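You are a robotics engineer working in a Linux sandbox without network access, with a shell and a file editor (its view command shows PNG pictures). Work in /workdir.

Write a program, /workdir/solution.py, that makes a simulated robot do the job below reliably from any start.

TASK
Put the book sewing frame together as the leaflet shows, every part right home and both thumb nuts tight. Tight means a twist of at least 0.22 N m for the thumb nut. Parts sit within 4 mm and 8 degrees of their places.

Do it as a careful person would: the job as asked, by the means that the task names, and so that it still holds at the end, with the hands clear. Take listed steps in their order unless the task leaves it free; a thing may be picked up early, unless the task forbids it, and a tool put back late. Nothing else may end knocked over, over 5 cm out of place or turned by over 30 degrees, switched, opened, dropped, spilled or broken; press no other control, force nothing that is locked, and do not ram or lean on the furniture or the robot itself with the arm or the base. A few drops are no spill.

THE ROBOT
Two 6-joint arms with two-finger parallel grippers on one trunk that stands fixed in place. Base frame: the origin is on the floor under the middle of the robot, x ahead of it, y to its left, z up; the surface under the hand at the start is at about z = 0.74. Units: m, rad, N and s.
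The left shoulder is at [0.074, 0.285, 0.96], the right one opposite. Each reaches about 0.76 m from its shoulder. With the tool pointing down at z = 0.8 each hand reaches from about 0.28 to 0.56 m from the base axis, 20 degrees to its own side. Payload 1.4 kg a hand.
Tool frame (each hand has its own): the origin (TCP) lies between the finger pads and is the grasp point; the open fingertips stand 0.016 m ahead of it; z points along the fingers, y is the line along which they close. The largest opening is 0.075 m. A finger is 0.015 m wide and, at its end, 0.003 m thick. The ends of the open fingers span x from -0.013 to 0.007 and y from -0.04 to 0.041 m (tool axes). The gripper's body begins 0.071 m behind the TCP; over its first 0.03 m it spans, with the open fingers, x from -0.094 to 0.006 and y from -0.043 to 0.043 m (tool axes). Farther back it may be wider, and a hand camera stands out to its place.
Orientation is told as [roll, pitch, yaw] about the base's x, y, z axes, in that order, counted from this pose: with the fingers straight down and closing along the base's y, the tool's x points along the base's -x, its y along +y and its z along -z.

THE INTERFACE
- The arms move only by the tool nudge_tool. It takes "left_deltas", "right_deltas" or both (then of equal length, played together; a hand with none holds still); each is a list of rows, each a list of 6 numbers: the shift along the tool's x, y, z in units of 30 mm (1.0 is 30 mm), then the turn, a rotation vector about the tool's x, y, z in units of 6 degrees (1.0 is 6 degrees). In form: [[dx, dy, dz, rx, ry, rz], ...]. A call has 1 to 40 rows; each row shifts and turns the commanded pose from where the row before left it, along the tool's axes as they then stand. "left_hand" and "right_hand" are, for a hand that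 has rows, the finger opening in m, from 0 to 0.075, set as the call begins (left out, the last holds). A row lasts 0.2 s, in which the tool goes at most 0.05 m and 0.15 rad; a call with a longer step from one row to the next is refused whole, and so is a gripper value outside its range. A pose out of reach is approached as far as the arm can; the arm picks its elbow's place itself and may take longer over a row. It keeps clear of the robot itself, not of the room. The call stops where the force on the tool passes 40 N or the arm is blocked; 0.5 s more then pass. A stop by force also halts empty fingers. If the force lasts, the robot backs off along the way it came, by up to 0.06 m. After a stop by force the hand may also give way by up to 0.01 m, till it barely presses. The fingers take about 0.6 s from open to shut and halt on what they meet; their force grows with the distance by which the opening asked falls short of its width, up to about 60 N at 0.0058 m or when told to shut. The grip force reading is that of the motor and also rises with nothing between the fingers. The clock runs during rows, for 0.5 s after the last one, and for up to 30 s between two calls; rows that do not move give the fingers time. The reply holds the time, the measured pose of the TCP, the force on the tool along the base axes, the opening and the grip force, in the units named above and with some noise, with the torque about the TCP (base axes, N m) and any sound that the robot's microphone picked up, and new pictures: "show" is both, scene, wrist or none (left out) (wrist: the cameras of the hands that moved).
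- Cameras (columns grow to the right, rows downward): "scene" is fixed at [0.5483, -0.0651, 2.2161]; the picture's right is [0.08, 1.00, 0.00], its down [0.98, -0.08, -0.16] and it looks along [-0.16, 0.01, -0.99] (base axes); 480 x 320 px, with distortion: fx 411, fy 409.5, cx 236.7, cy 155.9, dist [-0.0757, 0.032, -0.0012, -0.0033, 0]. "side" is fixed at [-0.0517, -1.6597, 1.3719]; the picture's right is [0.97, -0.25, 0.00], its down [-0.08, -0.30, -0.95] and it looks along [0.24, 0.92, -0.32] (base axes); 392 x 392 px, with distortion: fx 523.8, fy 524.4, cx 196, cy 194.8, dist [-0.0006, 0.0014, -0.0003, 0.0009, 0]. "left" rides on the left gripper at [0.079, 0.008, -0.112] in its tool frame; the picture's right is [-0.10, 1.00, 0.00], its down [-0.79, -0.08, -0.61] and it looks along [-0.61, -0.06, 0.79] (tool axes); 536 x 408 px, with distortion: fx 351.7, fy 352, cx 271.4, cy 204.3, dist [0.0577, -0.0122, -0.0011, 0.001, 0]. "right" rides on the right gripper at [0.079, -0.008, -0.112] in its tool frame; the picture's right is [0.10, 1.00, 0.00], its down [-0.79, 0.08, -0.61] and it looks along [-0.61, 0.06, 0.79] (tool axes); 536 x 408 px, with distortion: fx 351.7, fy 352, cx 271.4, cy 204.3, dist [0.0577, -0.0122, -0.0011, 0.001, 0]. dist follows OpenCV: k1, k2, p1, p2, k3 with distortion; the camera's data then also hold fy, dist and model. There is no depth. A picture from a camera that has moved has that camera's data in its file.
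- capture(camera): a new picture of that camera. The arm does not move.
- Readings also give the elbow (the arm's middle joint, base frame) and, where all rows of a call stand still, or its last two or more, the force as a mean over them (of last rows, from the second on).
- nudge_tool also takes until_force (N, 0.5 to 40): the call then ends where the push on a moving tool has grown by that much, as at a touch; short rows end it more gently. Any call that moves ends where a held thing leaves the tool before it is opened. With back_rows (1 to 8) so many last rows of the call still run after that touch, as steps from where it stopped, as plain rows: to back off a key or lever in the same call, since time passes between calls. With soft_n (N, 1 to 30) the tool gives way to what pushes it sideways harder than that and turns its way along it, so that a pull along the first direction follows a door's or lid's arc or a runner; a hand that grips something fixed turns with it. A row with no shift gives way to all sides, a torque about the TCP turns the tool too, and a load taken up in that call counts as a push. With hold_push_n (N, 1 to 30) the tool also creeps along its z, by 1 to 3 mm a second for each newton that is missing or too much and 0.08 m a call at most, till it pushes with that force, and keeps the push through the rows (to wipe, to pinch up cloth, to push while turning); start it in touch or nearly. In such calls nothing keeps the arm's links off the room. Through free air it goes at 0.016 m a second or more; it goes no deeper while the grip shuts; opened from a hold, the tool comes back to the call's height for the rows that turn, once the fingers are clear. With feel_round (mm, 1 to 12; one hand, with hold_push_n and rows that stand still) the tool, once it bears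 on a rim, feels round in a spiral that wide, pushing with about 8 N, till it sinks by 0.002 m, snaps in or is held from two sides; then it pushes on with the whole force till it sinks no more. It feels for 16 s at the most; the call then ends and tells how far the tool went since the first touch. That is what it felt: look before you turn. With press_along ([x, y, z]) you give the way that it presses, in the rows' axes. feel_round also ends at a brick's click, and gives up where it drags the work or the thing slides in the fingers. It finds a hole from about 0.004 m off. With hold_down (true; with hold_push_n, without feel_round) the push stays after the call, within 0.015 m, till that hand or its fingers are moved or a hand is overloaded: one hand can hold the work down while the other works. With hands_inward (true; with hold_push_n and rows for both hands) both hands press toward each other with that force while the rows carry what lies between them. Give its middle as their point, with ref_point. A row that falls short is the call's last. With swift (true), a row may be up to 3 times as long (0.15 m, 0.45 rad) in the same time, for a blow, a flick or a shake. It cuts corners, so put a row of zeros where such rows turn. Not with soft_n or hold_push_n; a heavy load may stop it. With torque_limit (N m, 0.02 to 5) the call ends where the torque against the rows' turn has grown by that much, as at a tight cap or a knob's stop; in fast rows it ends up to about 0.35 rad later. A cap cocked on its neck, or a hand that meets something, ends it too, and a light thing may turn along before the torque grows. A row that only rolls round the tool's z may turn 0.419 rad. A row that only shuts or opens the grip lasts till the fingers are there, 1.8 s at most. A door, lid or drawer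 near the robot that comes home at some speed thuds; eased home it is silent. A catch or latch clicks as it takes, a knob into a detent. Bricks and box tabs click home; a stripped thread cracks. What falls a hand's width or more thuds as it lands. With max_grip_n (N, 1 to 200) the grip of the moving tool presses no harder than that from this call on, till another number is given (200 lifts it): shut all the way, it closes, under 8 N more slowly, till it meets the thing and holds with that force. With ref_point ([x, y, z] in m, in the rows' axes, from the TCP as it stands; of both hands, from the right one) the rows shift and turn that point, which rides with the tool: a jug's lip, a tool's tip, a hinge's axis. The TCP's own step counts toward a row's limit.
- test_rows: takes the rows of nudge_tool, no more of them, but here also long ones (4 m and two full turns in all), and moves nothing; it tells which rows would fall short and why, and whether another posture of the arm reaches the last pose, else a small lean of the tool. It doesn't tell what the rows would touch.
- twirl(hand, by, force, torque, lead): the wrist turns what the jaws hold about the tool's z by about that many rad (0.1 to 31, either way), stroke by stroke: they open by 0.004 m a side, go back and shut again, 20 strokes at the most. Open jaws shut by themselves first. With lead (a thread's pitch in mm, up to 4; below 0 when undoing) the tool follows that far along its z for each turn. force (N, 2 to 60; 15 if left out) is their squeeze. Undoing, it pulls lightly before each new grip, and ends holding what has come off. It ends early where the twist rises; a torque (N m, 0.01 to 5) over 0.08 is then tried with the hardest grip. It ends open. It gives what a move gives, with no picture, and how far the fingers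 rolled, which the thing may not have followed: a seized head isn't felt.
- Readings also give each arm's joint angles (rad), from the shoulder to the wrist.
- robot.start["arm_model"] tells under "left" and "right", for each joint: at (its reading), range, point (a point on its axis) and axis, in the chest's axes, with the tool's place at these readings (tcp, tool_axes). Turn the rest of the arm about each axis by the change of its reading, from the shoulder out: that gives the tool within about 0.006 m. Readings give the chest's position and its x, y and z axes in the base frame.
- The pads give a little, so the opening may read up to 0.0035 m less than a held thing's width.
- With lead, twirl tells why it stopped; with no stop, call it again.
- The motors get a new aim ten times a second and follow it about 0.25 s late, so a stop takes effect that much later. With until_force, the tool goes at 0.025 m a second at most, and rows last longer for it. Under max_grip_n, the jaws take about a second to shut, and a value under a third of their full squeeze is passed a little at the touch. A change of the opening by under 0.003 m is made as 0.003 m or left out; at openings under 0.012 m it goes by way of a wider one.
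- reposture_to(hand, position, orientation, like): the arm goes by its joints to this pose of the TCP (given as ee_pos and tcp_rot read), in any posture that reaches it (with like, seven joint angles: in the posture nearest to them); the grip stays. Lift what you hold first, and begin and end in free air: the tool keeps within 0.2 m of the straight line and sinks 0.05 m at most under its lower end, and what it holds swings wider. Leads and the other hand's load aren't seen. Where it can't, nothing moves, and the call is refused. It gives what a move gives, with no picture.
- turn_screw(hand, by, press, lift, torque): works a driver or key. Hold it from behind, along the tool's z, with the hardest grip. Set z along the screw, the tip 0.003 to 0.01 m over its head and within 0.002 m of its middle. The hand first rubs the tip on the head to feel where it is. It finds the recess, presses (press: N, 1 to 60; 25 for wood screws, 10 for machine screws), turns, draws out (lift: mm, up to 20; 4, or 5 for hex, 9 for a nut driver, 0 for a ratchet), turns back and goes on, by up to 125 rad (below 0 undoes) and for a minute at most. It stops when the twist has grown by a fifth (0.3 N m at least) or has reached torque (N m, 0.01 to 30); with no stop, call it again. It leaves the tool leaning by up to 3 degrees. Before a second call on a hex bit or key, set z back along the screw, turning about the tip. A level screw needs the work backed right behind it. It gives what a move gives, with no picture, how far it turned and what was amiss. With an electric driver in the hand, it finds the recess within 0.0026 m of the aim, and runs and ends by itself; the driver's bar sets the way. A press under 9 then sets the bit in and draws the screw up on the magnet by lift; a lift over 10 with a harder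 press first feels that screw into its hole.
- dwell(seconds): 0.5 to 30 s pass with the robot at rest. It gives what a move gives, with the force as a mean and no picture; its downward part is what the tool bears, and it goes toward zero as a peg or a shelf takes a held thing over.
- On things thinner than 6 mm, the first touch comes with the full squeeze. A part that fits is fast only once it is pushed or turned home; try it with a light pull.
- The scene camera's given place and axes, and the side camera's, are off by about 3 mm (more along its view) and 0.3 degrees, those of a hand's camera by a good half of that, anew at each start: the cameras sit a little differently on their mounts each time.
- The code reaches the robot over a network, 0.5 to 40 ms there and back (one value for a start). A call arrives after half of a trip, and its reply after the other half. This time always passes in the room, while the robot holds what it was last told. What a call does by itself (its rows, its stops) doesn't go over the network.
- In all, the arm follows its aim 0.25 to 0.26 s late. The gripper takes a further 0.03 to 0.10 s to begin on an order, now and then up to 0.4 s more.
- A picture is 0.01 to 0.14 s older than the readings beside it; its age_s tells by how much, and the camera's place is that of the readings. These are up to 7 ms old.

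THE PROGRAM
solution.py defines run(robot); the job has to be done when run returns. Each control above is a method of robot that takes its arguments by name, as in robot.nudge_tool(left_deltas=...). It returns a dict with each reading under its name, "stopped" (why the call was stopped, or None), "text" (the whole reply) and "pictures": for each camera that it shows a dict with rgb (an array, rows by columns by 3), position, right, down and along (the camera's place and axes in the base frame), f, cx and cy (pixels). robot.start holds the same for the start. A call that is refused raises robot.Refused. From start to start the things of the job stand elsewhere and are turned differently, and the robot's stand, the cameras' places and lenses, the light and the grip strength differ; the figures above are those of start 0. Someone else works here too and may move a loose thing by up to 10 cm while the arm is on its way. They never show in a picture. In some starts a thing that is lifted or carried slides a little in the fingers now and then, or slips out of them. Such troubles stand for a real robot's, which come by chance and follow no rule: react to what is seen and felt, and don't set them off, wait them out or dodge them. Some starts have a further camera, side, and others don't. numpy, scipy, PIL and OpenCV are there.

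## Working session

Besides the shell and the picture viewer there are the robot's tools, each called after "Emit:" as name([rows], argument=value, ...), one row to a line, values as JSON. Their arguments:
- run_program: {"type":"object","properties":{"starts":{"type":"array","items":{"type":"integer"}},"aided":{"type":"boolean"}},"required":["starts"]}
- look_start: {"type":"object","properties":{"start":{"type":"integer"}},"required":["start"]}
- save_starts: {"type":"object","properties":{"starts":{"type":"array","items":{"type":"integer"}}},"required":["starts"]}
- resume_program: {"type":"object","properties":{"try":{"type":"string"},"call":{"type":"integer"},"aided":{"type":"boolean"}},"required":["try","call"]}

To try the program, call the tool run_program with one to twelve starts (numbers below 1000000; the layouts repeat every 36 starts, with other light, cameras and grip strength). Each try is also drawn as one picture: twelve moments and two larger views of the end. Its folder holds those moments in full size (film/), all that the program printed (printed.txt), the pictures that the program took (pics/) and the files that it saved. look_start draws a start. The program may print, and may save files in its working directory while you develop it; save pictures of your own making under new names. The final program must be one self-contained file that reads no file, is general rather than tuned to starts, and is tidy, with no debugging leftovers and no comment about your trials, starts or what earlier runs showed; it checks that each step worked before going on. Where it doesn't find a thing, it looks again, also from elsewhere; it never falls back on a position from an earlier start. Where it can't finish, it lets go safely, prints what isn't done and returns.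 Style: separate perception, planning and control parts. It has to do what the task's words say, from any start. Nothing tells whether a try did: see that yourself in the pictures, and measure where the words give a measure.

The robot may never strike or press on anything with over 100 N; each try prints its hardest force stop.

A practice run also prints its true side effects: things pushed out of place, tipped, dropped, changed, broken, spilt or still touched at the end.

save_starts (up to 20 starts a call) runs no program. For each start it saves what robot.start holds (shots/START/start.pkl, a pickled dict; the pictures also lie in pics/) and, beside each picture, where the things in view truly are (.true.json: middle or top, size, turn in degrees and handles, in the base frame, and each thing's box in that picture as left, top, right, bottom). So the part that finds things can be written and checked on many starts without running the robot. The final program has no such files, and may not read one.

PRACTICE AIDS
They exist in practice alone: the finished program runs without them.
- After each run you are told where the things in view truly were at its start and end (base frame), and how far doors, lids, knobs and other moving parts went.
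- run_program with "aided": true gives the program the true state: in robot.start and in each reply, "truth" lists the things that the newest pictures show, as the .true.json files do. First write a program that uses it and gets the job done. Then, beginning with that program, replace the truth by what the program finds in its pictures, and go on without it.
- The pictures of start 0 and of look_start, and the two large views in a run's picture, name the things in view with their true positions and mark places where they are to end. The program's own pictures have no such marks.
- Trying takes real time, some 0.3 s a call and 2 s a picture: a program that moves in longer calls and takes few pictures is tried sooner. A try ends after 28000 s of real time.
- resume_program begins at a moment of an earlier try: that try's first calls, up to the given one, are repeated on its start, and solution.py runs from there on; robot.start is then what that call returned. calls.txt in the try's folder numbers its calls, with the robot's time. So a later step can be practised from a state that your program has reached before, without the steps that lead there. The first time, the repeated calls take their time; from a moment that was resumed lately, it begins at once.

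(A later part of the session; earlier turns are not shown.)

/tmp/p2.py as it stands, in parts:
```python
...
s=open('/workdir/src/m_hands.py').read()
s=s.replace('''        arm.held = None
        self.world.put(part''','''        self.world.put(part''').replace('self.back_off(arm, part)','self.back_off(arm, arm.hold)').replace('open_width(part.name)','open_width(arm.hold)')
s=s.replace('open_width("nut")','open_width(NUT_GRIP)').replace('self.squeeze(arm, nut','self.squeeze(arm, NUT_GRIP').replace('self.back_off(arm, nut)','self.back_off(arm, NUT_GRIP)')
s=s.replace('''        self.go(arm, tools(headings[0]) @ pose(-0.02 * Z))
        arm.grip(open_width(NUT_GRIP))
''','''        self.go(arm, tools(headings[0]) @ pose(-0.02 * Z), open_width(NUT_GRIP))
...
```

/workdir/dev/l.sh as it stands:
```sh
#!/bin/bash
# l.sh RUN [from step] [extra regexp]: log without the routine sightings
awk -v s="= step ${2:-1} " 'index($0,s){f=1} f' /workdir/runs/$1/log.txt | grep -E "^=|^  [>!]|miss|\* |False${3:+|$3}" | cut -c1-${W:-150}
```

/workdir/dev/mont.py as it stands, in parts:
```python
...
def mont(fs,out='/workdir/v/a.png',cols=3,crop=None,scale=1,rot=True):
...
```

```bash
cd /workdir && cat dev/mont.py dev/rp.py dev/t13.py && ls runs/031_start25 | head -5; ls runs/031_start25/pics | sed -n '210,222p'; ls runs/031_start25/ | grep -E 'd21[0-9]'
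```

```text
import sys,glob
from PIL import Image, ImageDraw
def mont(fs,out='/workdir/v/a.png',cols=3,crop=None,scale=1,rot=True):
    ims=[]
    for f in fs:
        im=Image.open(f).convert('RGB')
        if crop: im=im.crop(crop)
        if rot: im=im.rotate(180)
        if scale!=1: im=im.resize((int(im.width*scale),int(im.height*scale)),Image.BICUBIC)
        ImageDraw.Draw(im).text((2,2),f.split('/')[-1][:-4],fill=(255,255,0))
        ims.append(im)
    w=max(i.width for i in ims);h=max(i.height for i in ims)
    W=Image.new('RGB',(w*min(cols,len(ims)),h*((len(ims)+cols-1)//cols)))
    for i,im in enumerate(ims): W.paste(im,((i%cols)*w,(i//cols)*h))
    W.save(out)
# offline replay of dumped looks: exec'ed prelude
import sys,glob,io,os,pickle,time
sys.path.insert(0,'/workdir/dev'); os.chdir('/tmp')
exec(''.join(open(f).read() for f in sorted(glob.glob('/workdir/src/[a-p]_*.py'))))
np.set_printoptions(precision=1, suppress=True, linewidth=190)
_SHARED = {**{('shape', k): v.shape for k, v in KINDS.items()}, **{('grip', k, i): g for k, v in KINDS.items() for i, g in enumerate(v.grips)}}
class Rob:
    def capture(s,camera): return {'pictures':{camera:s.data}}
class _U(pickle.Unpickler):
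    def persistent_load(self, n): return self.rob if n == 'robot' else _SHARED[n] if isinstance(n, tuple) else globals()[n]
def load(f):
    b,data,truth=pickle.load(open(f,'rb')); u=_U(io.BytesIO(b)); u.rob=Rob(); u.rob.data=data
    bench,arm=u.load(); bench.demand=Bench.CLEAR_MATCH; return bench,arm,data,truth
def loadjob(f):
    u=_U(open(f,'rb')); u.rob=Rob(); return u.load()[0]
def draw(im,eyes,picture,thing,col,k=2):
    T=thing.pose(); S = inverse(picture.camera.pose()) @ T; eye = inverse(S)[:3, 3]; E = thing.shape.edges(eye)
    m = eyes.unhidden(picture, apply(T, E.points), (thing,)) & ~thing.shape.hides(eye, E.points + 0.001 * E.outward, -0.15 * MM)
    for u, v in picture.project(apply(S, E.points[m])): cv2.circle(im, (int(round(k * u + (k-1)/2)), int(round(k * v + (k-1)/2))), 1, col, -1)
def canvas(data,k=2): return cv2.resize((255 * (np.asarray(data['rgb']) / 255.) ** 0.75).astype(np.uint8), None, fx=k, fy=k, interpolation=cv2.INTER_CUBIC)
# chained replay: t13.py run first last kind : keeps the world of the first dump and feeds later pictures and joint readings
exec(open('/workdir/dev/rp.py').read())
NAMES = dict(bed='frame bed', crossbar='crossbar', upright='upright', collar='height collar', nut='thumb nut', anchor='tape anchor', hanger='tape hanger')
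run,a,b,kinds=sys.argv[1],int(sys.argv[2]),int(sys.argv[3]),sys.argv[4].split(',')
B=None; ims=[]
for n in range(a,b+1):
    bench,arm,data,truth=load(f'/workdir/runs/{run}/l{n:03d}.pkl')
    if B is None:
        B=bench; held=[x.held for x in B.arms.values() if x.held]; exec(sys.argv[5] if len(sys.argv)>5 else '')
    else:
        for s,x in B.arms.items():
            y=bench.arms[s]; moved=y.q-x.q
            if abs(moved).max()>0: B.world.fade(x.hand,0.96**3*math.exp(-norm(moved)/0.8),x.SLOP)
            x.linkage.q,x.linkage.leaning,x.opening=y.q,y.linkage.leaning,y.opening
            if x.held and abs(moved).max()>0: B.world.loosen(x.held,IN_HAND_PLAY,inverse(x.held.local))
        B.eyes.robot.data=data
    seen=B.look(B.arms[arm.side]); pic=B.eyes.take(arm.side); im=canvas(data); o=f'{n}{arm.side[0]}'
    for t,r in seen.items():
        if r is None: continue
        draw(im,B.eyes,pic,t,(0,255,255) if r else (255,0,255))
        if t.name in kinds or t in held:
            m=B.eyes.fit(pic,t).best(); tr=min((x for x in truth if x['name']==NAMES[t.name] and 'centre' in x),key=lambda x:norm(middle_of(t)-x['centre']),default=None)
            if m and tr: o+=f" | {t.name[:2]}{'*'*(t in held)} {m.share:.2f} {(middle_of(t)-tr['centre'])*1e3} t{math.acos(min(1,abs(t.pose()[2,2])))/DEG:.0f}/{tr['tilt']} y{heading(t.pose())/DEG:.0f}/{tr['yaw']:.0f}"
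    print(o); cv2.imwrite(f'/workdir/v/r{n}.png',im[...,::-1])
calls.txt
d001_right.jpg
d002_left.jpg
d003_scene.jpg
d004_left.jpg
1278_right.png
127_right.json
127_right.png
1286_left.json
1286_left.png
1287_right.json
1287_right.png
1295_left.json
1295_left.png
1296_right.json
1296_right.png
1304_right.json
1304_right.png
d210_left.jpg
d211_left.jpg
d212_right.jpg
d213_right.jpg
d214_right.jpg
d215_right.jpg
d216_right.jpg
d217_right.jpg
d218_right.jpg
d219_left.jpg
```

```bash
cd /workdir && cat src/b_shapes.py dev/dbg.py
```

```text
# ------------------------------------------------------------------------------------------------------
# Shapes: solids for clearance and occlusion, edges for matching against pictures
# ------------------------------------------------------------------------------------------------------

# For each kind of edge: how log(red, green, blue) falls when it is crossed from the inside out, and how vague its place
# is. The last three take any contrast, and a FAINT edge may well not show at all.
WOOD, SHADED, WALNUT, HOLE, BRASS, TEAL, RED, BLACK, ANY, THREAD, FAINT = range(11)
CONTRASTS = np.array([[1, -1, 0]] * 3 + [[0.33, 0.33, 0.33], [0.5, 0.5, -1], [-1, 0, 1], [1, -1, 0], [0, -1, 0]]
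                     + [[0, 0, 0]] * 3, np.float32)
VAGUENESS = np.array([0.3, 1.5, 0.3, 0.2, 0.3, 0.25, 0.25, 0.35, 0.35, 0.7, 0.4]) * MM

Solid = namedtuple("Solid", "centre half round")
Edges = namedtuple("Edges", "points tangents outward kinds")


def spaced(length, step):
    count = max(1, round(length / step))
    return ((np.arange(count) + 0.5) / count - 0.5) * length * 0.9


class Shape:
    """Boxes and upright cylinders, given in mm. The patch is the part of the surface that has the main colour."""

    def __init__(self, kind, step):
        self.kind, self.step = kind, step * MM
        self.solids = []
        self.corners = np.zeros((0, 15))
        self.rods = np.zeros((0, 5))
        self.surface = np.zeros((0, 3))
        self.patch = np.zeros((0, 3))

    def _edge(self, point, tangent, first, second, kind, bevel=0.0, crease=0):
        """One sample of the edge between two faces with the given normals. crease is its kind where both of them show."""
        row = np.concatenate([point - bevel * (first + second), tangent, first, second, [kind, bevel, crease]])
        self.corners = np.vstack([self.corners, row])
        if kind != HOLE:
            self.surface = np.vstack([self.surface, point])
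        if kind == self.kind:
            self.patch = np.vstack([self.patch, point])

    def box(self, centre, size, kind=None, bevel=0.0, crease=ANY, sole=None):
        centre, half = np.array(centre) * MM, np.array(size) * MM / 2
        self.solids.append(Solid(centre, half, False))
        for along, a, b in ((X, Y, Z), (Y, Z, X), (Z, X, Y)):
            for sign_a, sign_b, t in itertools.product((1, -1), (1, -1), spaced(2 * half @ along, self.step)):
                first, second = sign_a * a, sign_b * b
                self._edge(centre + half * (first + second) + t * along, along, first, second,
                           ((first + second)[2] < 0 and sole) or kind or self.kind, bevel * MM, crease)
        return self

    def cylinder(self, diameter, low, high, kind=None, bevel=0.0, ends=(-1, 1)):
        kind = self.kind if kind is None else kind
        radius, centre, half = diameter * MM / 2, Z * (low + high) * MM / 2, (high - low) * MM / 2
        self.solids.append(Solid(centre, np.array([radius, radius, half]), True))
        for end, out in itertools.product(ends, self._spokes(radius)):
            self._edge(centre + radius * out + end * half * Z, np.cross(Z, out), out, end * Z,
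                       ANY if kind == THREAD else kind, bevel * MM, 0 if bevel else FAINT)
        for t in spaced(2 * (half - bevel * MM), self.step):
            self.rods = np.vstack([self.rods, [*(centre + t * Z), radius, kind]])
            self.surface = np.vstack([self.surface, centre + t * Z + radius * np.array([X, -X, Y, -Y])])
        return self

    def ring(self, diameter, level):
        """A faint crease round a turned part."""
        for out in self._spokes(diameter * MM / 2):
            self._edge((diameter / 2 * out + level * Z) * MM, np.cross(Z, out), out, out, FAINT, crease=FAINT)
        return self

    def prism(self, diameter, height, count):
        """A regular prism with the given diameter over its corners."""
        radius, half, angle = diameter * MM / 2, height * MM / 2, math.pi / count
        self.solids.append(Solid(half * Z, np.array([radius * math.cos(angle)] * 2 + [half]), True))
        for spoke in rot_z(2 * angle * np.arange(count)) @ X:
            before, face = rot_z(np.array([-angle, angle])) @ spoke
            along = np.cross(Z, face)
            for end, t in itertools.product((-1, 1), spaced(2 * radius * math.sin(angle), self.step)):
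                self._edge(radius * math.cos(angle) * face + t * along + (1 + end) * half * Z, along, face, end * Z,
                           self.kind, 0.8 * MM)
            for t in spaced(2 * half, self.step):
                self._edge(radius * spoke + (half + t) * Z, Z, before, face, self.kind)
        return self

    def window(self, level, length, height, thickness, kind):
        """An opening through a plate that stands in the x-z plane."""
        for along, out, size, depth in ((X, Z, length, height), (Z, X, height, length)):
            for sign, face, t in itertools.product((1, -1), (Y, -Y), spaced(0.6 * size * MM, self.step)):
                point = t * along + (level * Z + sign * out * depth / 2 + face * thickness / 2) * MM
                self._edge(point, along, face, -sign * out, kind)
                self.corners[-1, 14] = -1
        return self

    def round_hole(self, centre, diameter, face=Z):
        radius = diameter * MM / 2
        for out in self._spokes(radius):
            self._edge(np.array(centre) * MM + radius * out, np.cross(Z, out), face, -out, HOLE)
        return self

    def square_hole(self, centre, length, width, face=Z):
        across = np.cross(face, X)
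        for along, out, size, depth in ((X, across, length, width), (across, X, width, length)):
            for sign, t in itertools.product((1, -1), spaced(0.85 * size * MM, min(self.step, 3 * MM))):
                point = np.array(centre) * MM + t * along + sign * out * depth * MM / 2
                self._edge(point, along, face, -sign * out, HOLE)
        return self

    def middle(self):
        return (self.surface.min(0) + self.surface.max(0)) / 2

    def radius(self):
        return norm(self.surface - self.middle).max() + 0.01

    def _spokes(self, radius):
        count = max(16, round(2 * math.pi * radius / min(self.step, 3 * MM)))
        return [rot_z(2 * math.pi * k / count) @ X for k in range(count)]

    def edges(self, eye):
        """The edge samples that face an eye at this place."""
        c = self.corners
        core, tangent, first, second = c[:, 0:3], c[:, 3:6], c[:, 6:9], c[:, 9:12]
        kind, bevel, crease = c[:, 12].astype(int), c[:, 13:14], c[:, 14].astype(int)
        sight = unit(eye - core)
        a, b = (sight * first).sum(1), (sight * second).sum(1)
        out = unit(np.cross(tangent, sight))
        out *= np.sign((out * (first + second)).sum(1))[:, None]
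        rim = (kind == HOLE) & (a > 0.15)
        outline = (kind != HOLE) & (a * b < 0) & ((crease >= 0) | (abs(a) > 0.55))
        inner = (crease > 0) & (np.minimum(a, b) > 0.2)
        points = core + bevel * np.where(inner[:, None], unit(first + second), out)
        out[rim] = second[rim]
        keep = rim | outline | inner
        found = [(points[keep], tangent[keep], out[keep], np.where(inner, crease, kind)[keep])]
        if len(self.rods):
            centre, radius = self.rods[:, :3], self.rods[:, 3:4]
            level = (eye - centre) * [1, 1, 0]
            near = np.minimum(radius / np.maximum(norm(level), 1e-6)[:, None], 1)
            for sign in (1, -1):
                out = near * unit(level) + sign * np.sqrt(1 - near ** 2) * np.cross(Z, unit(level))
                found.append((centre + radius * out, np.tile(Z, (len(out), 1)), out, self.rods[:, 4].astype(int)))
        return Edges(*(np.concatenate(column) for column in zip(*found)))

    def hides(self, eye, points, grow):
        """Which of the points lie in or behind the shape, grown by a margin."""
        hidden = np.zeros(len(points), bool)
        sight = points - eye
        sight = np.where(abs(sight) < 1e-9, 1e-9, sight)
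        for centre, half, is_round in self.solids:
            origin, half = eye - centre, half + grow
            a, b = (-half - origin) / sight, (half - origin) / sight
            enter, leave = np.minimum(a, b).max(1), np.maximum(a, b).min(1)
            if is_round:
                square = (sight[:, :2] ** 2).sum(1)
                middle = -(sight[:, :2] @ origin[:2]) / square
                chord = np.sqrt(np.maximum(middle ** 2 - (origin[:2] @ origin[:2] - half[0] ** 2) / square, 0))
                enter, leave = np.maximum(enter, middle - chord), np.minimum(leave, middle + chord)
            hidden |= np.maximum(enter, 0) < np.minimum(leave, 1)
        return hidden




# ---- development aids (not part of the final program) ----
import pickle as _pk, time as _tm, traceback as _tb
np.set_printoptions(precision=1, suppress=True, linewidth=190)
_S = dict(n=0, calls=0, t=0, truth=[], depth=0, step=0, skip=0, job=None, im=None, stop=None)
_LOG = open('log.txt', 'w')
def log(*a): print(*a, file=_LOG, flush=True)
def show(T): return f"{T[:3, 3] * 1e3} {rot_vector(T) / DEG}"
class _Robot:
    def __init__(s, r): s.r = r; s.start = r.start; s.Refused = r.Refused
    def __getattr__(s, k):
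        def f(**kw):
            _S['calls'] += 1
            try: r = getattr(s.r, k)(**kw)
            except s.Refused as e: log('  !! refused', k, e); raise
            _S['t'] = r.get('t', _S['t'])
            if k == 'capture': _S['truth'] = r.get('truth') or []
            else:
                odd = [l for l in r['text'].split('\n') if not l.startswith(('left_', 'right_', 'chest', 't:')) and 'joints allow' not in l]
                if odd: log('  !!', _S['calls'], k, odd)
            return r
        return f
def _flush():
    if _S['im'] is not None: cv2.imwrite(f"d{_S['n']:03d}_{_S['cam']}.jpg", _S['im'][..., ::-1], [1, 80]); _S['im'] = None
def _wrap(cls, name):
    def deco(g):
        f = getattr(cls, name); setattr(cls, name, lambda *a, **k: g(f, *a, **k)); getattr(cls, name).__name__ = name
    return deco
@_wrap(Eyes, 'picture')
def _(f, self, name, data):
    _flush(); p = f(self, name, data); _S['n'] += 1; p.n = _S['n']; _S['data'] = data; _S['pic'] = p
    im = (255 * (np.asarray(data['rgb']) / 255.) ** 0.75).astype(np.uint8)
    _S.update(cam=name, im=cv2.resize(im, None, fx=2, fy=2, interpolation=cv2.INTER_CUBIC))
    return p
def _draw(eyes, thing, col):
    picture, T = _S['pic'], thing.pose()
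    S = inverse(picture.camera.pose()) @ T; eye = inverse(S)[:3, 3]; E = thing.shape.edges(eye)
    k = eyes.unhidden(picture, apply(T, E.points), (thing,)) & ~thing.shape.hides(eye, E.points + 0.001 * E.outward, -0.15 * MM)
    for u, v in picture.project(apply(S, E.points[k])): cv2.circle(_S['im'], (int(round(2 * u + .5)), int(round(2 * v + .5))), 1, col, -1)
_NAMES = dict(bed='frame bed', stand='parts stand', crossbar='crossbar', upright='upright', collar='height collar', nut='thumb nut', anchor='tape anchor', hanger='tape hanger')
def _true(thing):
    c = [t for t in _S['truth'] if t['name'] == _NAMES[thing.name] and 'centre' in t]
    return min(c, key=lambda t: norm(middle_of(thing) - t['centre']), default=None)
def _err(thing):
    t = _true(thing)
    if t is None: return ''
    return f"err {(middle_of(thing) - t['centre']) * 1e3} tilt {math.acos(min(1, abs(thing.pose()[2, 2]))) / DEG:.0f}/{t.get('tilt')} yaw {heading(thing.pose()) / DEG:.0f}/{t.get('yaw')}"
@_wrap(Eyes, 'fit')
def _(f, self, picture, thing, *a):
    e = f(self, picture, thing, *a); e.thing = thing; return e
@_wrap(EdgeFit, 'best')
def _(f, self, *a, **k):
    m = f(self, *a, **k)
    if m is not None and hasattr(self, 'thing'): _S.setdefault('ms', {}).setdefault(self.thing, []).append(m)
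    return m
def _report(bench, seen):
    for th, ms in _S.pop('ms', {}).items():
        r = seen.get(th, bench.knows(th)); m = max(ms, key=lambda m: m.score)
        log(f"    p{_S['n']}{_S['cam'][0]}{'*' if any(a.held is th for a in bench.arms.values()) else ''} {th.name} {r} {ms[0].share:.2f}" + (f">{m.share:.2f}" if len(ms) > 1 else '') + f"/{m.count}", m.twist[:3] * 1e3, m.twist[3:] / DEG, _err(th) if bench.knows(th) else '')
        if bench.knows(th): _draw(bench.eyes, th, (0, 255, 255) if r else (255, 0, 255))
@_wrap(Bench, 'look')
def _(f, self, arm):
    if _S.get('dump'):
        import io; b = io.BytesIO(); _P(b).dump((self, arm))
        seen = f(self, arm); _report(self, seen)
        _pk.dump((b.getvalue(), _S['data'], _S['truth']), open(f"l{_S['n']:03d}.pkl", 'wb')); return seen
    seen = f(self, arm); _report(self, seen); return seen
@_wrap(Bench, 'overlook')
def _(f, self):
    r = f(self); _report(self, {}); log('  overlook', [tuple(np.round(p[:2] * 100).astype(int).tolist()) for p in r]); _pk.dump((self.outline, self.leaflet), open('table.pkl', 'wb'))
    back = inverse(_S['pic'].camera.pose())
    for P in (np.column_stack([self.outline, np.full(len(self.outline), .74)]), apply(self.leaflet, np.array([[0, -.21, 0], [0, .21, 0], [.185, .21, .265], [.185, -.21, .265]]))):
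        cv2.polylines(_S['im'], [np.round(2 * _S['pic'].project(apply(back, P))).astype(np.int32)], True, (255, 255, 0))
    return r
def _word(a):
    if isinstance(a, Node): return f"{a.name}{np.round(middle_of(a) * 1e3).astype(int)}"
    if isinstance(a, Arm): return a.side
    if isinstance(a, Seat): return f"{a.kind}@{a.x}"
    if isinstance(a, Transfer): return f"{a.arm.side} w{a.grip.width} cost {a.cost:.1f} endtilt {math.atan2(-(a.goal @ a.grasp)[2, 0], -(a.goal @ a.grasp)[2, 2]):.2f}"
    if isinstance(a, np.ndarray) and a.shape in ((3,), (4, 4)): return str(np.round((a if a.ndim == 1 else a[:3, 3]) * 1e3).astype(int))
    return ''
for _name in ('view', 'pick', 'put_down', 'insert', 'drag', 'screw', 'nip_up', 'slide_home', 'call_onlooker'):
    @_wrap(Hands, _name)
    def _(f, self, *a, _name=_name, **k):
        log(f"  > {_name} c{_S['calls']} p{_S['n']}", *filter(None, map(_word, a))); return f(self, *a, **k)
@_wrap(Arm, 'twist')
def _(f, self):
    r = f(self); log(f"    twist {r:.2f} read {self.reply[self.side + '_torque'][2]} q5 {self.q[5]:.2f} lag {(self.aim - self.q)[5] * 1e3:.0f} w {self.opening}", self.tool()[:3, 3] * 1e3); return r
@_wrap(Hunt, 'rule_out')
def _(f, self, tried): log('   miss', tried * [1e3, 1e3, 1 / DEG]); return f(self, tried)
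@_wrap(Fitting, 'landing')
def _(f, self, h): r = f(self, h); log('    landing', r * [1e3, 1e3, 1 / DEG], f"h {(self.height() - h) * 1e3:.1f}"); return r
@_wrap(Job, 'recover')
def _(f, self, trouble):
    log(f"  !! SETBACK c{_S['calls']} p{_S['n']}", trouble, [x.name for x in _tb.extract_tb(trouble.__traceback__) if x.name not in ('_', '<lambda>')][1:]); return f(self, trouble)
class _Stop(Exception): pass
_SHARED = {**{('shape', k): v.shape for k, v in KINDS.items()}, **{('grip', k, i): g for k, v in KINDS.items() for i, g in enumerate(v.grips)}}
class _P(_pk.Pickler):
    def persistent_id(self, o):
        if isinstance(o, _Robot): return 'robot'
        if isinstance(o, (Shape, Grip)): return next((k for k, v in _SHARED.items() if v is o), None)
        return o.__name__ if isinstance(o, type) and globals().get(o.__name__) is o else None
class _U(_pk.Unpickler):
    def persistent_load(self, n): return _S['robot'] if n == 'robot' else _SHARED[n] if isinstance(n, tuple) else globals()[n]
@_wrap(Job, 'persist')
def _(f, self, action, *a, **k):
    if _S['depth'] == 0:
        _S['step'] += 1
        if _S['step'] < _S['skip']: return
        _P(open(f"s{_S['step']:02d}.pkl", 'wb')).dump((self, _S['calls']))
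        if _S['stop'] and _S['step'] >= _S['stop']: raise _Stop
    log(f"= step {_S['step']} {action.__name__}", *filter(None, map(_word, a[:1])), f"c{_S['calls']} t{_S['t']:.0f} real {_tm.time() - _S['t0']:.0f}")
    _S['depth'] += 1
    try: return f(self, action, *a, **{**k, **({'tries': _S['tries']} if _S['tries'] else {})})
    finally: _S['depth'] -= 1
def debug(robot, resume=None, step=0, stop=None, tries=None, dump=True):
    _S.update(dump=dump, robot=_Robot(robot), skip=step, stop=stop, t0=_tm.time(), tries=tries)
    if resume: job, _S['calls'] = _U(open(f'/workdir/runs/{resume}/s{step:02d}.pkl', 'rb')).load()
    else: job = Job(_S['robot'])
    try:
        job.build(); job.withdraw(); log('= DONE')
    except _Stop: log('= STOP')
    except Setback as e: log('= FAILED', e)
    except Exception: log('= CRASH', _tb.format_exc())
    log(f"= end c{_S['calls']} t{_S['t']:.0f} real {_tm.time() - _S['t0']:.0f} cpu {_tm.process_time():.0f}"); _flush()
```

```bash
cd /workdir && PYTHONPATH=dev python -c "
from mont import *
mont(['runs/031_start25/d%d_%s.jpg'%(n,c) for n,c in ((213,'right'),(214,'right'),(216,'right'),(225,'left'))],cols=2,scale=0.8)"
```

```text
(no output)
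```

View /workdir/v/a.png

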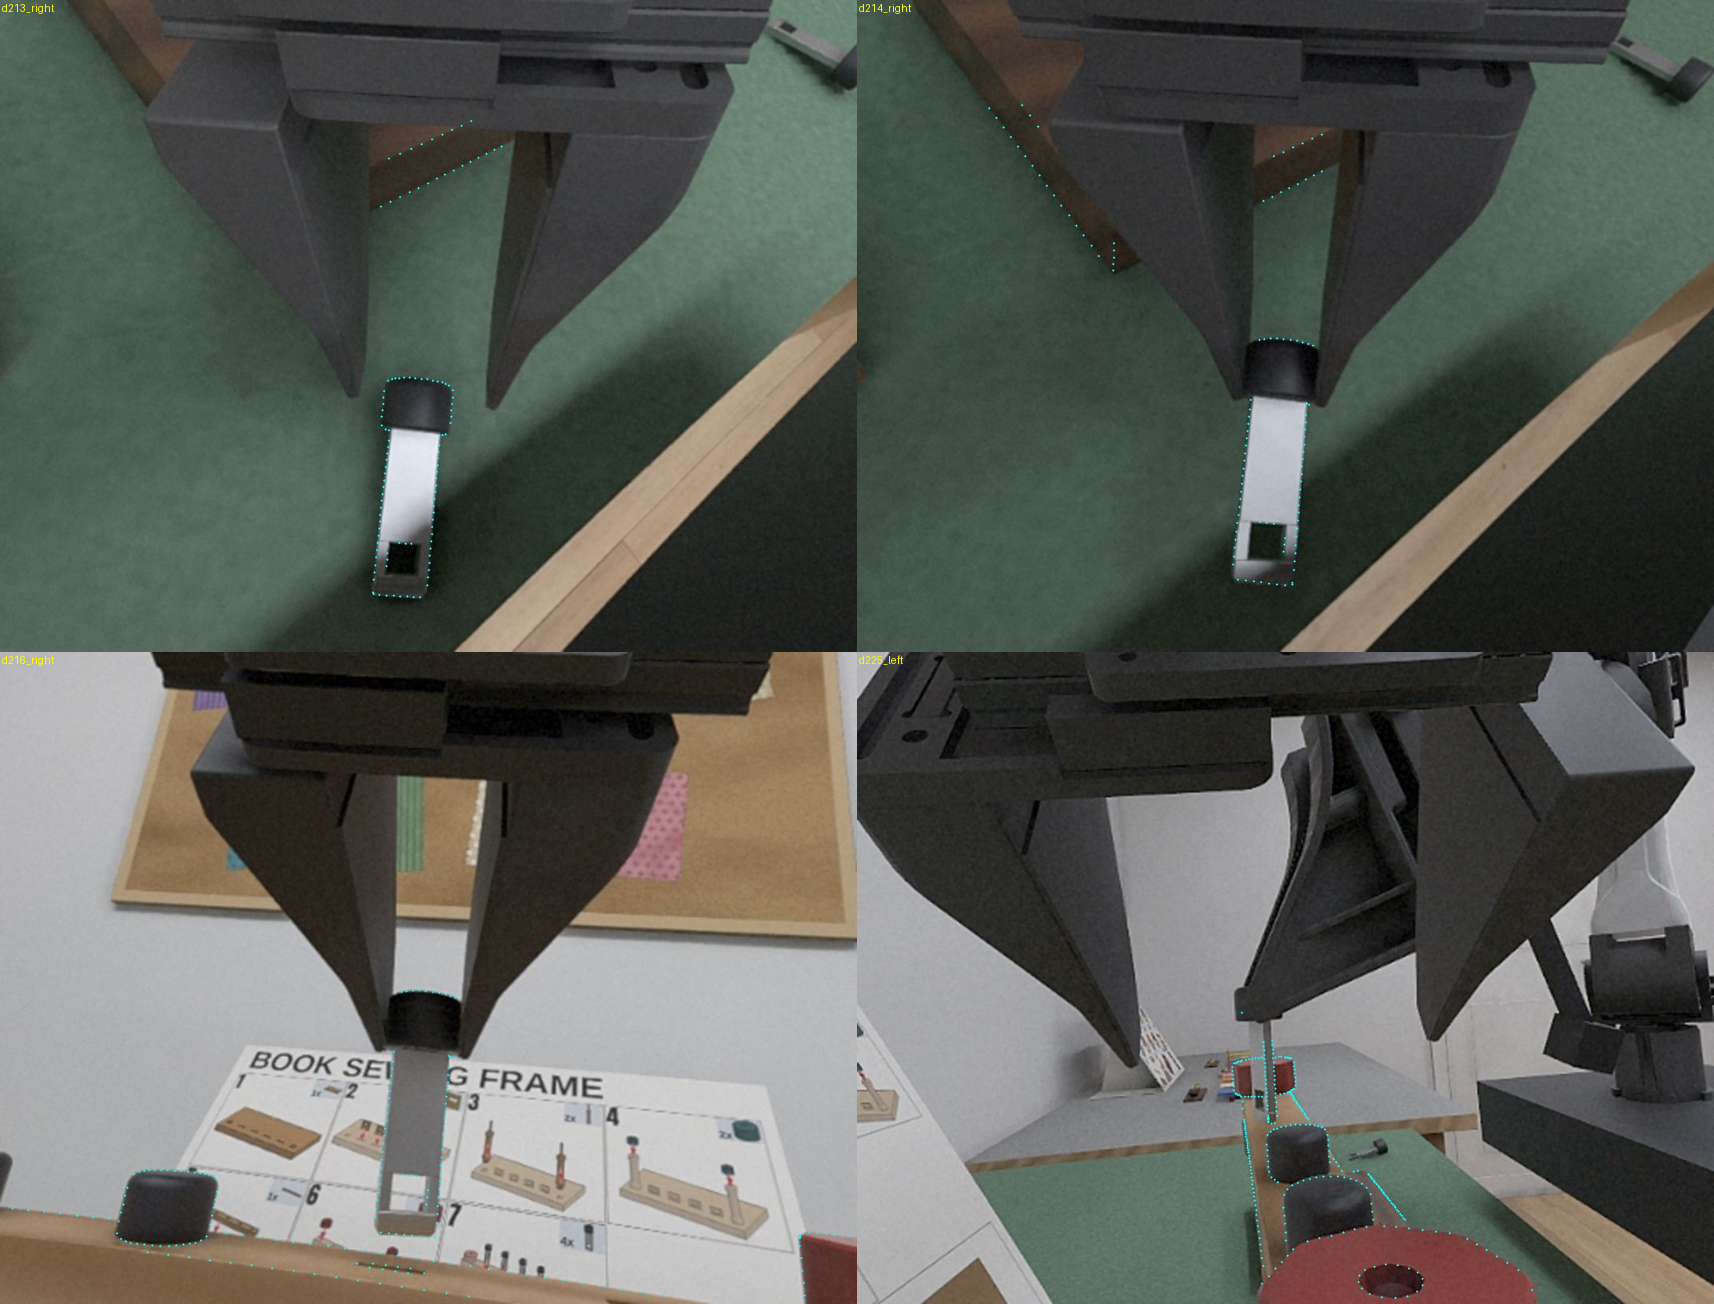

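```bash
cd /workdir && W=170 dev/l.sh 031_start22 9 'upright' | awk '/= step 12/{exit} {print}' | grep -v "err \[.*tilt [01]/[01] yaw -\?[0-9]*/-88" | head -90
```

```text
= step 9 fit upright@132 c263 t383 real 313
  > pick c263 p78 upright[ 411 -324  840] right w0.027 cost 0.2 endtilt 0.12
    p79r upright True 0.75>0.75/162 [0.1 0.4 0. ] [0.1 0.1 0. ] err [1.5 3.  0.1] tilt 0/0 yaw -90/-90.0
    p80r upright True 0.81/163 [-0.   0.2  0. ] [ 0. -0.  0.] err [1.5 3.  0.1] tilt 0/0 yaw -90/-90.0
    p81r* upright True 0.86/153 [-0.2  0.6  0.5] [0.2 0.1 0.2] err [1.1 3.3 0.3] tilt 1/1 yaw -90/-90.0
  > insert c275 p81 right bed[459  25 753] [132 -40   8]
  !! 276 nudge_tool ['stopped in row 11 (right hand): the held thing left the tool; the commanded pose is now the measured one']
  !! SETBACK c276 p81 the right arm stopped: stopped in row 11 (right hand): the held thing left the tool; the commanded pose is now the measured one ['fit', 'insert', 'g
  > view c280 p81 [ 431 -221  778]
    p82r upright False 0.43>0.53/145 [ 4.2 -9.4 15.8] [-2.6 -1.6 -0.5] 
  > view c284 p82 [ 431 -220  778]
    p83r upright False 0.35>0.48/148 [-7.8  8.8  9.3] [1.4 1.  9.2] 
  > view c287 p83 [ 431 -220  778]
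    p84r upright False 0.17>0.16/120 [34.7  9.2  3.5] [  5.1 -16.7   1.9] 
  > view c292 p85 [300 100 750]
    p86l upright True 0.53>0.54/71 [-0.1 -0.2 -0.1] [-0.4 -0.  -0. ] err [-0.5  4.   0. ] tilt 0/0 yaw -87/-87.0
  > view c296 p86 [470 100 776]
    p87l upright True 0.72>0.73/151 [-0.3  0.  -0.1] [0.  0.2 0. ] err [-0.2  3.8  0. ] tilt 0/0 yaw -87/-87.0
  > view c299 p87 [640 100 750]
  > view c302 p88 [300 300 750]
    p89l upright True 0.63>0.63/46 [ 0.  -0.1 -0.1] [ 0.  -0.4  0. ] err [-0.5  3.7 -0. ] tilt 0/0 yaw -87/-87.0
  > view c305 p89 [470 300 778]
    p90l upright True 0.68>0.68/41 [-0.  -0.2 -0. ] [-0.3  0.2 -0. ] err [-0.5  3.7  0. ] tilt 0/0 yaw -87/-87.0
  > view c308 p90 [640 300 750]
  > view c311 p91 [300 520 750]
  > view c314 p92 [470 520 750]
  > view c317 p93 [640 520 750]
  > view c320 p94 [ 300 -100  750]
    p95l hanger False 0.41>0.50/36 [-3.2  0.2 -0.8] [-0.   6.6  1.3] err [1.1 3.1 0. ] tilt 79/79 yaw -34/-34.0
  > view c323 p95 [ 470 -100  776]
  > view c326 p96 [ 640 -100  750]
  > view c330 p97 [ 300 -300  750]
    p98r collar False 0.04>0.04/54 [-0.1 -0.   0. ] [ 0. -0. -0.] err [7.1 6.6 0.3] tilt 0/0 yaw -90/-92.0
  > view c333 p98 [ 470 -300  750]
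    p99r collar False 0.03>0.03/68 [ 0.  -0.  -0.1] [0. 0. 0.] err [7.1 6.6 0.3] tilt 0/0 yaw -90/-92.0
  > view c336 p99 [ 640 -300  750]
  > view c339 p100 [ 300 -520  750]
  > view c342 p101 [ 470 -520  750]
    p102r upright True 0.72>0.78/180 [ 5.1 -3.6 -3. ] [-1.  -1.7 -1. ] err [ 2.3  3.4 -0.5] tilt 90/90 yaw -22/-23.0
  > pick c345 p102 upright[ 589 -422  753] right w0.027 cost 3.2 endtilt 1.17
    p103r upright True 0.63>0.65/100 [-0.5  0.3 -0.3] [ 0.3 -0.4 -0. ] err [ 2.2  3.5 -0.5] tilt 90/90 yaw -22/-23.0
    p104r upright True 0.77/98 [-0.2  0.  -0.2] [ 0.1 -0.1  0. ] err [ 2.1  3.5 -0.5] tilt 90/90 yaw -22/-23.0
    p105r* upright True 0.89/79 [-0.2  2.5 -0.3] [ 1.3 -0.   2.1] err [1.9 4.1 1.1] tilt 89/90 yaw -22/-22.0
  > insert c357 p105 right bed[458  24 753] [132 -40   8]
    p106r upright True 0.63>0.63/137 [-0.2 -0.2 -0.1] [-0.2 -0.7 -0. ] err [-0.9  3.8  0. ] tilt 0/0 yaw -87/-87.0
    p106r* upright True 0.77/81 [-0.2 -0.5  0. ] [-0.2  0.1  0.7] err [ 0.1  2.5 -0.1] tilt 1/0 yaw -178/176.0
    p107r upright True 0.68>0.68/147 [-0.3 -0.1  0.3] [ 0. -0. -0.] err [-0.9  3.8  0. ] tilt 0/0 yaw -87/-87.0
    p107r* upright True 0.85/80 [-0.1 -0.2 -0. ] [-0.1  0.   0.5] err [-0.4  2.8 -0.1] tilt 1/0 yaw -177/177.0
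  > call_onlooker c362 p107
    p108l* upright True 0.77/152 [ 0.4 -2.2 -1.1] [-0.8  0.2 -6.6] err [ 1.   3.6 -0.1] tilt 0/1 yaw 176/177.0
    p108l collar False 0.20>0.20/68 [-0.  -0.   0.1] [-0. -0. -0.] err [6.8 6.7 0.3] tilt 0/0 yaw -90/-92.0
    p109r upright True 0.61>0.65/101 [0.2 0.6 0. ] [-0.2 -0.3  0. ] err [-0.9  3.8 -0. ] tilt 0/0 yaw -87/-87.0
    p109r* upright True 0.84/82 [-0.1  0.1  0.3] [ 0.1  0.  -0. ] err [0.8 3.8 1. ] tilt 0/1 yaw 176/177.0
    p110l* upright True 0.84/141 [-1.  -0.8  1.8] [-0.3 -0.  -0.1] err [0.4 3.5 0.4] tilt 1/1 yaw -177/-177.0
    p110l collar False 0.19>0.20/68 [0.2 0.  0.4] [-0. -0.  0.] err [6.8 6.7 0.3] tilt 0/0 yaw -90/-92.0
    p111r upright True 0.75/81 [0.1 0.2 0.1] [-0.1 -0.  -0. ] err [-0.9  3.8 -0. ] tilt 0/0 yaw -87/-87.0
    p111r* upright True 0.71>0.69/92 [ 0.8  6.1 -0.3] [ 3.5 -0.4  0.1] err [0.1 4.  0.4] tilt 2/1 yaw -177/-177.0
    p111r anchor False 0.20/24 [ 0.  -0.1 -0.1] [ 0.  0. -0.] err [-1.2  3.3  0.1] tilt 0/0 yaw -87/-87.0
  > slide_home c374 p111
    p112l* upright True 0.83/140 [ 0.3 -0.3  0.2] [-0.2 -0.1 -0. ] err [-0.5  4.5  0.4] tilt 0/1 yaw -178/-178.0
    p112l collar False 0.21>0.21/68 [-0.  -0.   0.2] [-0. -0. -0.] err [7.4 6.2 0.3] tilt 0/0 yaw -90/-92.0
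    p113r upright True 0.78/81 [-0.   0.   0.1] [-0. -0.  0.] err [-0.9  3.8 -0. ] tilt 0/0 yaw -87/-87.0
    p113r* upright True 0.73>0.73/82 [0.4 0.7 0.1] [ 0.2 -0.2 -0. ] err [-0.7  4.6  0.6] tilt 0/1 yaw -178/-178.0
    p114r upright True 0.74>0.76/88 [0.  0.1 0. ] [-0.2 -0.7  0. ] err [-0.9  3.8 -0. ] tilt 0/0 yaw -87/-87.0
    p114r upright True 0.76/96 [0.1 0.5 0.6] [-0.3  0.1 -0. ] err [0.2 3.2 0.6] tilt 0/0 yaw -177/-178.0
    p114r anchor False 0.45>0.53/30 [ 0.2 -0.  -0.1] [ 1.6 -0.  -2.4] err [-3.3  3.  -0.1] tilt 8/0 yaw -87/-87.0
= step 10 fit collar@132 c381 t577 real 464
  > pick c381 p114 collar[ 338 -325  778] right w0.03 cost 0.3 endtilt 0.36
    p115r upright True 0.67>0.67/67 [ 0.  -0.1  0.1] [ 0.5 -0.2  0. ] err [0.2 3.4 0.1] tilt 0/0 yaw -177/-178.0
    p115r collar False 0.02>0.03/68 [-0.1 -0.3  0. ] [ 0. -0. -0.] err [7.3 6.5 0.3] tilt 0/0 yaw -90/-92.0
  !! SETBACK c386 p115 the collar is not where it was ['fit', 'pick', 'reach_for']
  > view c386 p115 [ 338 -325  788]
    p116r collar False 0.12>0.14/68 [-0.6 -0.8  0.1] [ 0.  -0.  -0.1] err [6.8 6.6 0.3] tilt 0/0 yaw -90/-92.0
  > view c390 p116 [ 338 -324  778]
  > pick c393 p117 collar[ 332 -328  778] right w0.03 cost 0.3 endtilt 0.36
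    p120r* collar True 0.92/42 [0.4 0.1 0.3] [-0.1 -0.  -0. ] err [1.  2.6 0.4] tilt 0/0 yaw -91/-92.0
  > insert c403 p120 right upright[ 425 -110  838] [  0   0 128]
    p121r upright True 0.64>0.63/95 [-0.1 -0.  -0.1] [-0.3 -0.3  0. ] err [0.6 3.3 0.1] tilt 0/0 yaw -177/-178.0
    p121r* collar True 0.82/42 [ 0.1  0.1 -0. ] [ 0.  0. -0.] err [ 1.2  3.2 -0.1] tilt 1/0 yaw 3/1.0
    p122r upright True 0.61>0.61/94 [ 0.3 -0.2 -0. ] [ 0.1 -0.3 -0. ] err [0.7 3.4 0.1] tilt 0/0 yaw -177/-178.0
    p122r* collar True 0.82/42 [-0.1 -0.   0.1] [-0.1  0.1  0. ] err [1.3 3.4 0.3] tilt 0/0 yaw 3/1.0
    p123r upright True 0.53>0.53/100 [0.1 0.1 0. ] [-0.  -0.2 -0. ] err [0.8 3.4 0.1] tilt 0/0 yaw -177/-178.0
    p123r* collar True 0.86/42 [-0.1 -0.   0. ] [-0.   0.1 -0. ] err [0.5 4.  0.5] tilt 2/2 yaw 2/1.0
  > slide_home c413 p123
    p124r upright True 0.65>0.66/126 [0.2 1.  0.2] [0.2 0.1 0. ] err [0.4 3.3 0.1] tilt 0/0 yaw -177/-178.0
    p124r* collar True 0.80/30 [-0.4 -0.2 -0.3] [ 0.2 -0.5 -0. ] err [ 0.9  3.7 -0.1] tilt 1/1 yaw 3/1.0
    p125r upright True 0.62>0.65/120 [0.2 0.7 0.2] [ 0.4 -0.5  0. ] err [0.6 3.4 0.2] tilt 0/0 yaw -177/-178.0
= step 11 fit collar@-132 c421 t633 real 513
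  > pick c421 p125 collar[371 370 778] left w0.03 cost 0.3 endtilt 0.36
    p126l upright True 0.72>0.72/37 [ 0.2 -0.   0.1] [-0.3  0.1 -0. ] err [-0.6  3.7 -0. ] tilt 0/0 yaw -87/-87.0
```

```bash
cd /workdir && W=150 dev/l.sh 031_start22 13 'upright|crossbar|landing' | head -130 | sed -n '1,14p;56,130p' | grep -v "False" | sed 's/ \+/ /g'
```

```text
= step 13 fit nut@-132 c478 t708 real 583
 > pick c478 p141 nut[214 188 749] left w0.036 cost 0.5 endtilt -0.48
 p144l* nut True 0.96/55 [-0.6 -0.3 0.4] [-0.7 2.1 -1. ] err [-2. 2.3 0.4] tilt 2/1 yaw 30/-15.0
 > insert c489 p144 left upright[413 155 838] [ 0 0 171]
 p145l crossbar True 0.59>0.59/44 [-0.6 -0.5 0.8] [-0.1 0.1 0.2] err [-0.4 3.4 0. ] tilt 0/0 yaw 93/-88.0
 p145l* nut True 0.69>0.72/54 [-0.8 -0.2 4. ] [-0.2 -1. 0.8] err [-0.3 3.4 -1.3] tilt 1/5 yaw 70/25.0
 p146l crossbar True 0.60>0.61/42 [ 0.7 -0.2 1.8] [-0.2 0.1 -0.1] err [-0.3 3.5 0. ] tilt 0/0 yaw 93/-88.0
 p146l* nut True 0.87/56 [-0.3 -0.2 0. ] [-0.1 -0.1 0.1] err [-0.5 2.9 -0.9] tilt 1/5 yaw 70/25.0
 landing [-0.1 0. -0.9] h 2.8
 miss [-0.1 0. -0.9]
 p147l crossbar True 0.58>0.59/41 [-0.1 -0.2 1.4] [-0.3 0.1 0.2] err [-0.4 3.6 0. ] tilt 0/0 yaw 93/-88.0
 p147l* nut True 0.89/56 [-0.2 -0.1 0.2] [-0.1 -0.1 0. ] err [-0.4 2.9 -0.8] tilt 1/4 yaw 69/24.0
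 landing [ 0.1 -0.6 -1. ] h 4.4
 miss [ 0.1 -0.6 -1. ]
 p160l crossbar True 0.68>0.69/46 [-0.1 0.4 -0. ] [-0.2 0. 0.1] err [0.4 4.6 0.1] tilt 0/0 yaw 93/-88.0
 p160l* nut True 0.94/47 [0. 0. 0.4] [ 0. -0.1 0. ] err [-0.4 5. 1.5] tilt 2/3 yaw 67/22.0
 landing [-1.6 -0.3 -3.6] h 4.6
 miss [-1.6 -0.3 -3.6]
 p161r crossbar True 0.69>0.77/106 [-1.2 0.1 1.1] [-0.7 -0.1 -0.1] err [0.7 5. 0.2] tilt 0/0 yaw 93/-88.0
 p161r upright True 0.58>0.58/37 [0.2 0.2 0.1] [ 0.2 -0. -0. ] err [-0.3 6.4 0.1] tilt 1/0 yaw -87/-88.0
 p161r* nut True 1.00/25 [-0.1 0.1 0.1] [0. 0.4 0. ] err [-0.5 4.1 0.8] tilt 2/3 yaw 67/21.0
 p162l crossbar True 0.62>0.64/46 [-0.8 0.6 0.2] [-0.3 -0.1 0.2] err [0.4 5. 0.2] tilt 0/0 yaw 93/-88.0
 p162l* nut True 0.88/47 [0. 0. 0.5] [ 0. -0.1 0. ] err [-0.1 4.8 0.9] tilt 2/3 yaw 67/21.0
 landing [ 0.7 -1.5 -2.1] h 4.5
 miss [ 0.7 -1.5 -2.1]
 p163r crossbar True 0.61>0.75/106 [-1.6 0.3 1.4] [-0.8 -0.1 -0.1] err [-0.4 3.1 0.2] tilt 0/0 yaw 92/-88.0
 p163r upright True 0.72>0.72/36 [ 1.9 -0.3 0.5] [ 0.1 -0. -0.1] err [-0.5 4.3 0.2] tilt 0/0 yaw -88/-88.0
 p163r* nut True 1.00/25 [-0.1 0.3 -0.5] [-0.2 -0.1 -0. ] err [-0.6 4.4 0.9] tilt 2/3 yaw 68/22.0
 p164l crossbar True 0.66>0.67/46 [ 0.5 -0.4 -0.1] [0.1 0.1 0.2] err [-0.2 4.5 0.2] tilt 1/0 yaw 93/-88.0
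 p164l* nut True 0.91/47 [0.1 0. 0.6] [ 0. -0.1 0. ] err [-0.8 4.9 1.3] tilt 3/3 yaw 68/22.0
 landing [ 1.6 -0.1 -2. ] h 3.6
 miss [ 1.6 -0.1 -2. ]
 p165r crossbar True 0.75>0.75/106 [ 0.1 -0.2 0.3] [-0.3 0. -0.1] err [-0.1 4.5 0.2] tilt 1/0 yaw 93/-88.0
 p165r upright True 0.71>0.72/37 [1.5 0.1 0.3] [ 0.1 -0.4 -0.1] err [-0.4 5.5 0.3] tilt 0/0 yaw -87/-88.0
 p165r* nut True 1.00/25 [-0.1 0.1 0.2] [-0.2 0.2 0. ] err [-0.7 4.6 0.8] tilt 3/3 yaw 68/23.0
 p166l crossbar True 0.68>0.68/44 [-0.8 0.2 -0.1] [-0.1 0. 0.1] err [-0.3 5.4 0.3] tilt 1/0 yaw 93/-88.0
 p166l* nut True 0.90/47 [0. 0. 0.5] [ 0. -0.1 0. ] err [-0.7 5.1 0.9] tilt 2/3 yaw 68/23.0
 landing [-0.5 -1.1 -3.4] h 3.2
 p167r crossbar True 0.75>0.75/106 [0.1 0.2 0.4] [-0.1 -0. -0. ] err [-0.3 5.6 0.3] tilt 1/0 yaw 93/-87.0
 p167r upright True 0.67>0.67/25 [ 0.6 -0.3 0. ] [-0.1 -0.2 0.1] err [0.3 5.5 0.4] tilt 0/0 yaw -87/-88.0
 p167r* nut True 0.93/35 [ 0.1 -0.2 -0.4] [-0. 0. -0.] err [-0.7 4.1 0.9] tilt 1/1 yaw 67/21.0
 p168l crossbar True 0.64>0.64/42 [-0.5 -0.1 -0.1] [-0.3 0.1 0.2] err [-0.4 5.6 0.3] tilt 1/0 yaw 93/-87.0
 p168l* nut True 0.90/47 [0. 0. 0.4] [ 0. -0. 0.] err [-0.8 4.5 1. ] tilt 1/1 yaw 67/21.0
 > slide_home c569 p168
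 p169r crossbar True 0.79/103 [0.4 0.3 0.2] [-0.1 0. 0.1] err [0.3 4.9 0.3] tilt 1/0 yaw 93/-87.0
 p169r upright True 0.70/23 [-0. 0. -0.] [-0. 0.2 -0. ] err [-0.4 5.6 0.4] tilt 1/0 yaw -87/-86.0
 p169r* nut True 0.93/41 [0.1 0.1 0.2] [-0.1 0.3 0. ] err [-0.3 5.3 1.6] tilt 0/0 yaw 70/24.0
 p170l crossbar True 0.65>0.65/40 [ 0.2 0. -0.4] [-0.3 0.1 0. ] err [0.2 5. 0.3] tilt 1/0 yaw 93/-87.0
 p170l* nut True 0.89/46 [-0.3 0.2 0.4] [-0. 0. 0.] err [-0.7 4.7 1.8] tilt 0/0 yaw 70/24.0
 p171l crossbar True 0.69>0.70/44 [-0.9 -0.5 -0.2] [ 0.2 0. -0. ] err [-0.7 4.7 0.3] tilt 1/0 yaw 93/-87.0
 !! SETBACK c576 p171 the nut is not right home ['fit', 'insert']
 > pick c576 p171 nut[412 156 932] left w0.036 cost 0.2 endtilt 0.37
 p172l crossbar True 0.87/241 [-0.3 -0.4 0.4] [ 0.1 -0. 0. ] err [-0.5 4.3 0.5] tilt 1/0 yaw 93/-87.0
 p172l upright True 0.72>0.74/119 [1.2 2. 0. ] [ 0.4 -0.2 -0.4] err [1.1 4.6 0.4] tilt 0/0 yaw -177/-178.0
 p173l crossbar True 0.86/219 [-0.3 -0.1 0.1] [ 0. -0. 0.] err [-0.4 4.1 0.6] tilt 1/0 yaw 93/-87.0
 p173l upright True 0.75>0.77/121 [0.3 1.1 0. ] [ 0.5 0.1 -0.1] err [1.1 4.4 0.5] tilt 0/0 yaw -177/-178.0
 p174l upright True 0.71>0.74/120 [0.2 1. 0. ] [ 1.2 0.2 -0.1] err [1. 2.4 0.5] tilt 0/1 yaw -177/-178.0
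 p174l* nut True 1.00/53 [-0. -0.2 -0. ] [0.3 0.2 0. ] err [-0.4 4.4 1.3] tilt 2/1 yaw 70/24.0
 > insert c587 p174 left upright[413 156 838] [ 0 0 171]
 p175l upright True 0.75/69 [0. 0.2 0. ] [ 0. 0.1 -0. ] err [1. 4.4 0.5] tilt 0/0 yaw -177/-178.0
 p175l* nut True 0.98/53 [0. 0. 0.1] [-0.1 -0.1 0.1] err [-0.5 5.1 1. ] tilt 1/1 yaw 47/2.0
 p176l upright True 0.80/71 [-0. 0. 0.] [ 0. 0. -0.] err [1. 3.4 0.5] tilt 0/0 yaw -177/-178.0
 p176l* nut True 1.00/53 [0. 0. 0.1] [-0. 0. -0.] err [-0.5 4.6 1.8] tilt 1/1 yaw 48/2.0
 landing [-4.2 -1.2 -2.2] h 9.7
 miss [-4.2 -1.2 -2.2]
 p177l upright True 0.76/66 [-0. 0.7 0.2] [-0. -0. 0.] err [0.1 4.9 0.5] tilt 0/1 yaw -177/-178.0
 p177l* nut True 0.98/53 [0.2 0.8 0.1] [ 3. -0.7 0.1] err [0.3 4.9 1. ] tilt 3/2 yaw 45/0.0
 landing [ 0.3 -5.2 2.4] h 9.0
 miss [ 0.3 -5.2 2.4]
 p178l upright True 0.68>0.80/86 [ 0. -0.2 0.2] [-3.2 -0.7 0.1] err [ 0.4 3. -0.6] tilt 3/3 yaw -177/-178.0
 p178l* nut True 0.98/52 [0.4 1.8 0.3] [ 7. -1.8 0. ] err [0. 4.8 1.2] tilt 5/5 yaw 49/5.0
 > call_onlooker c608 p178
```

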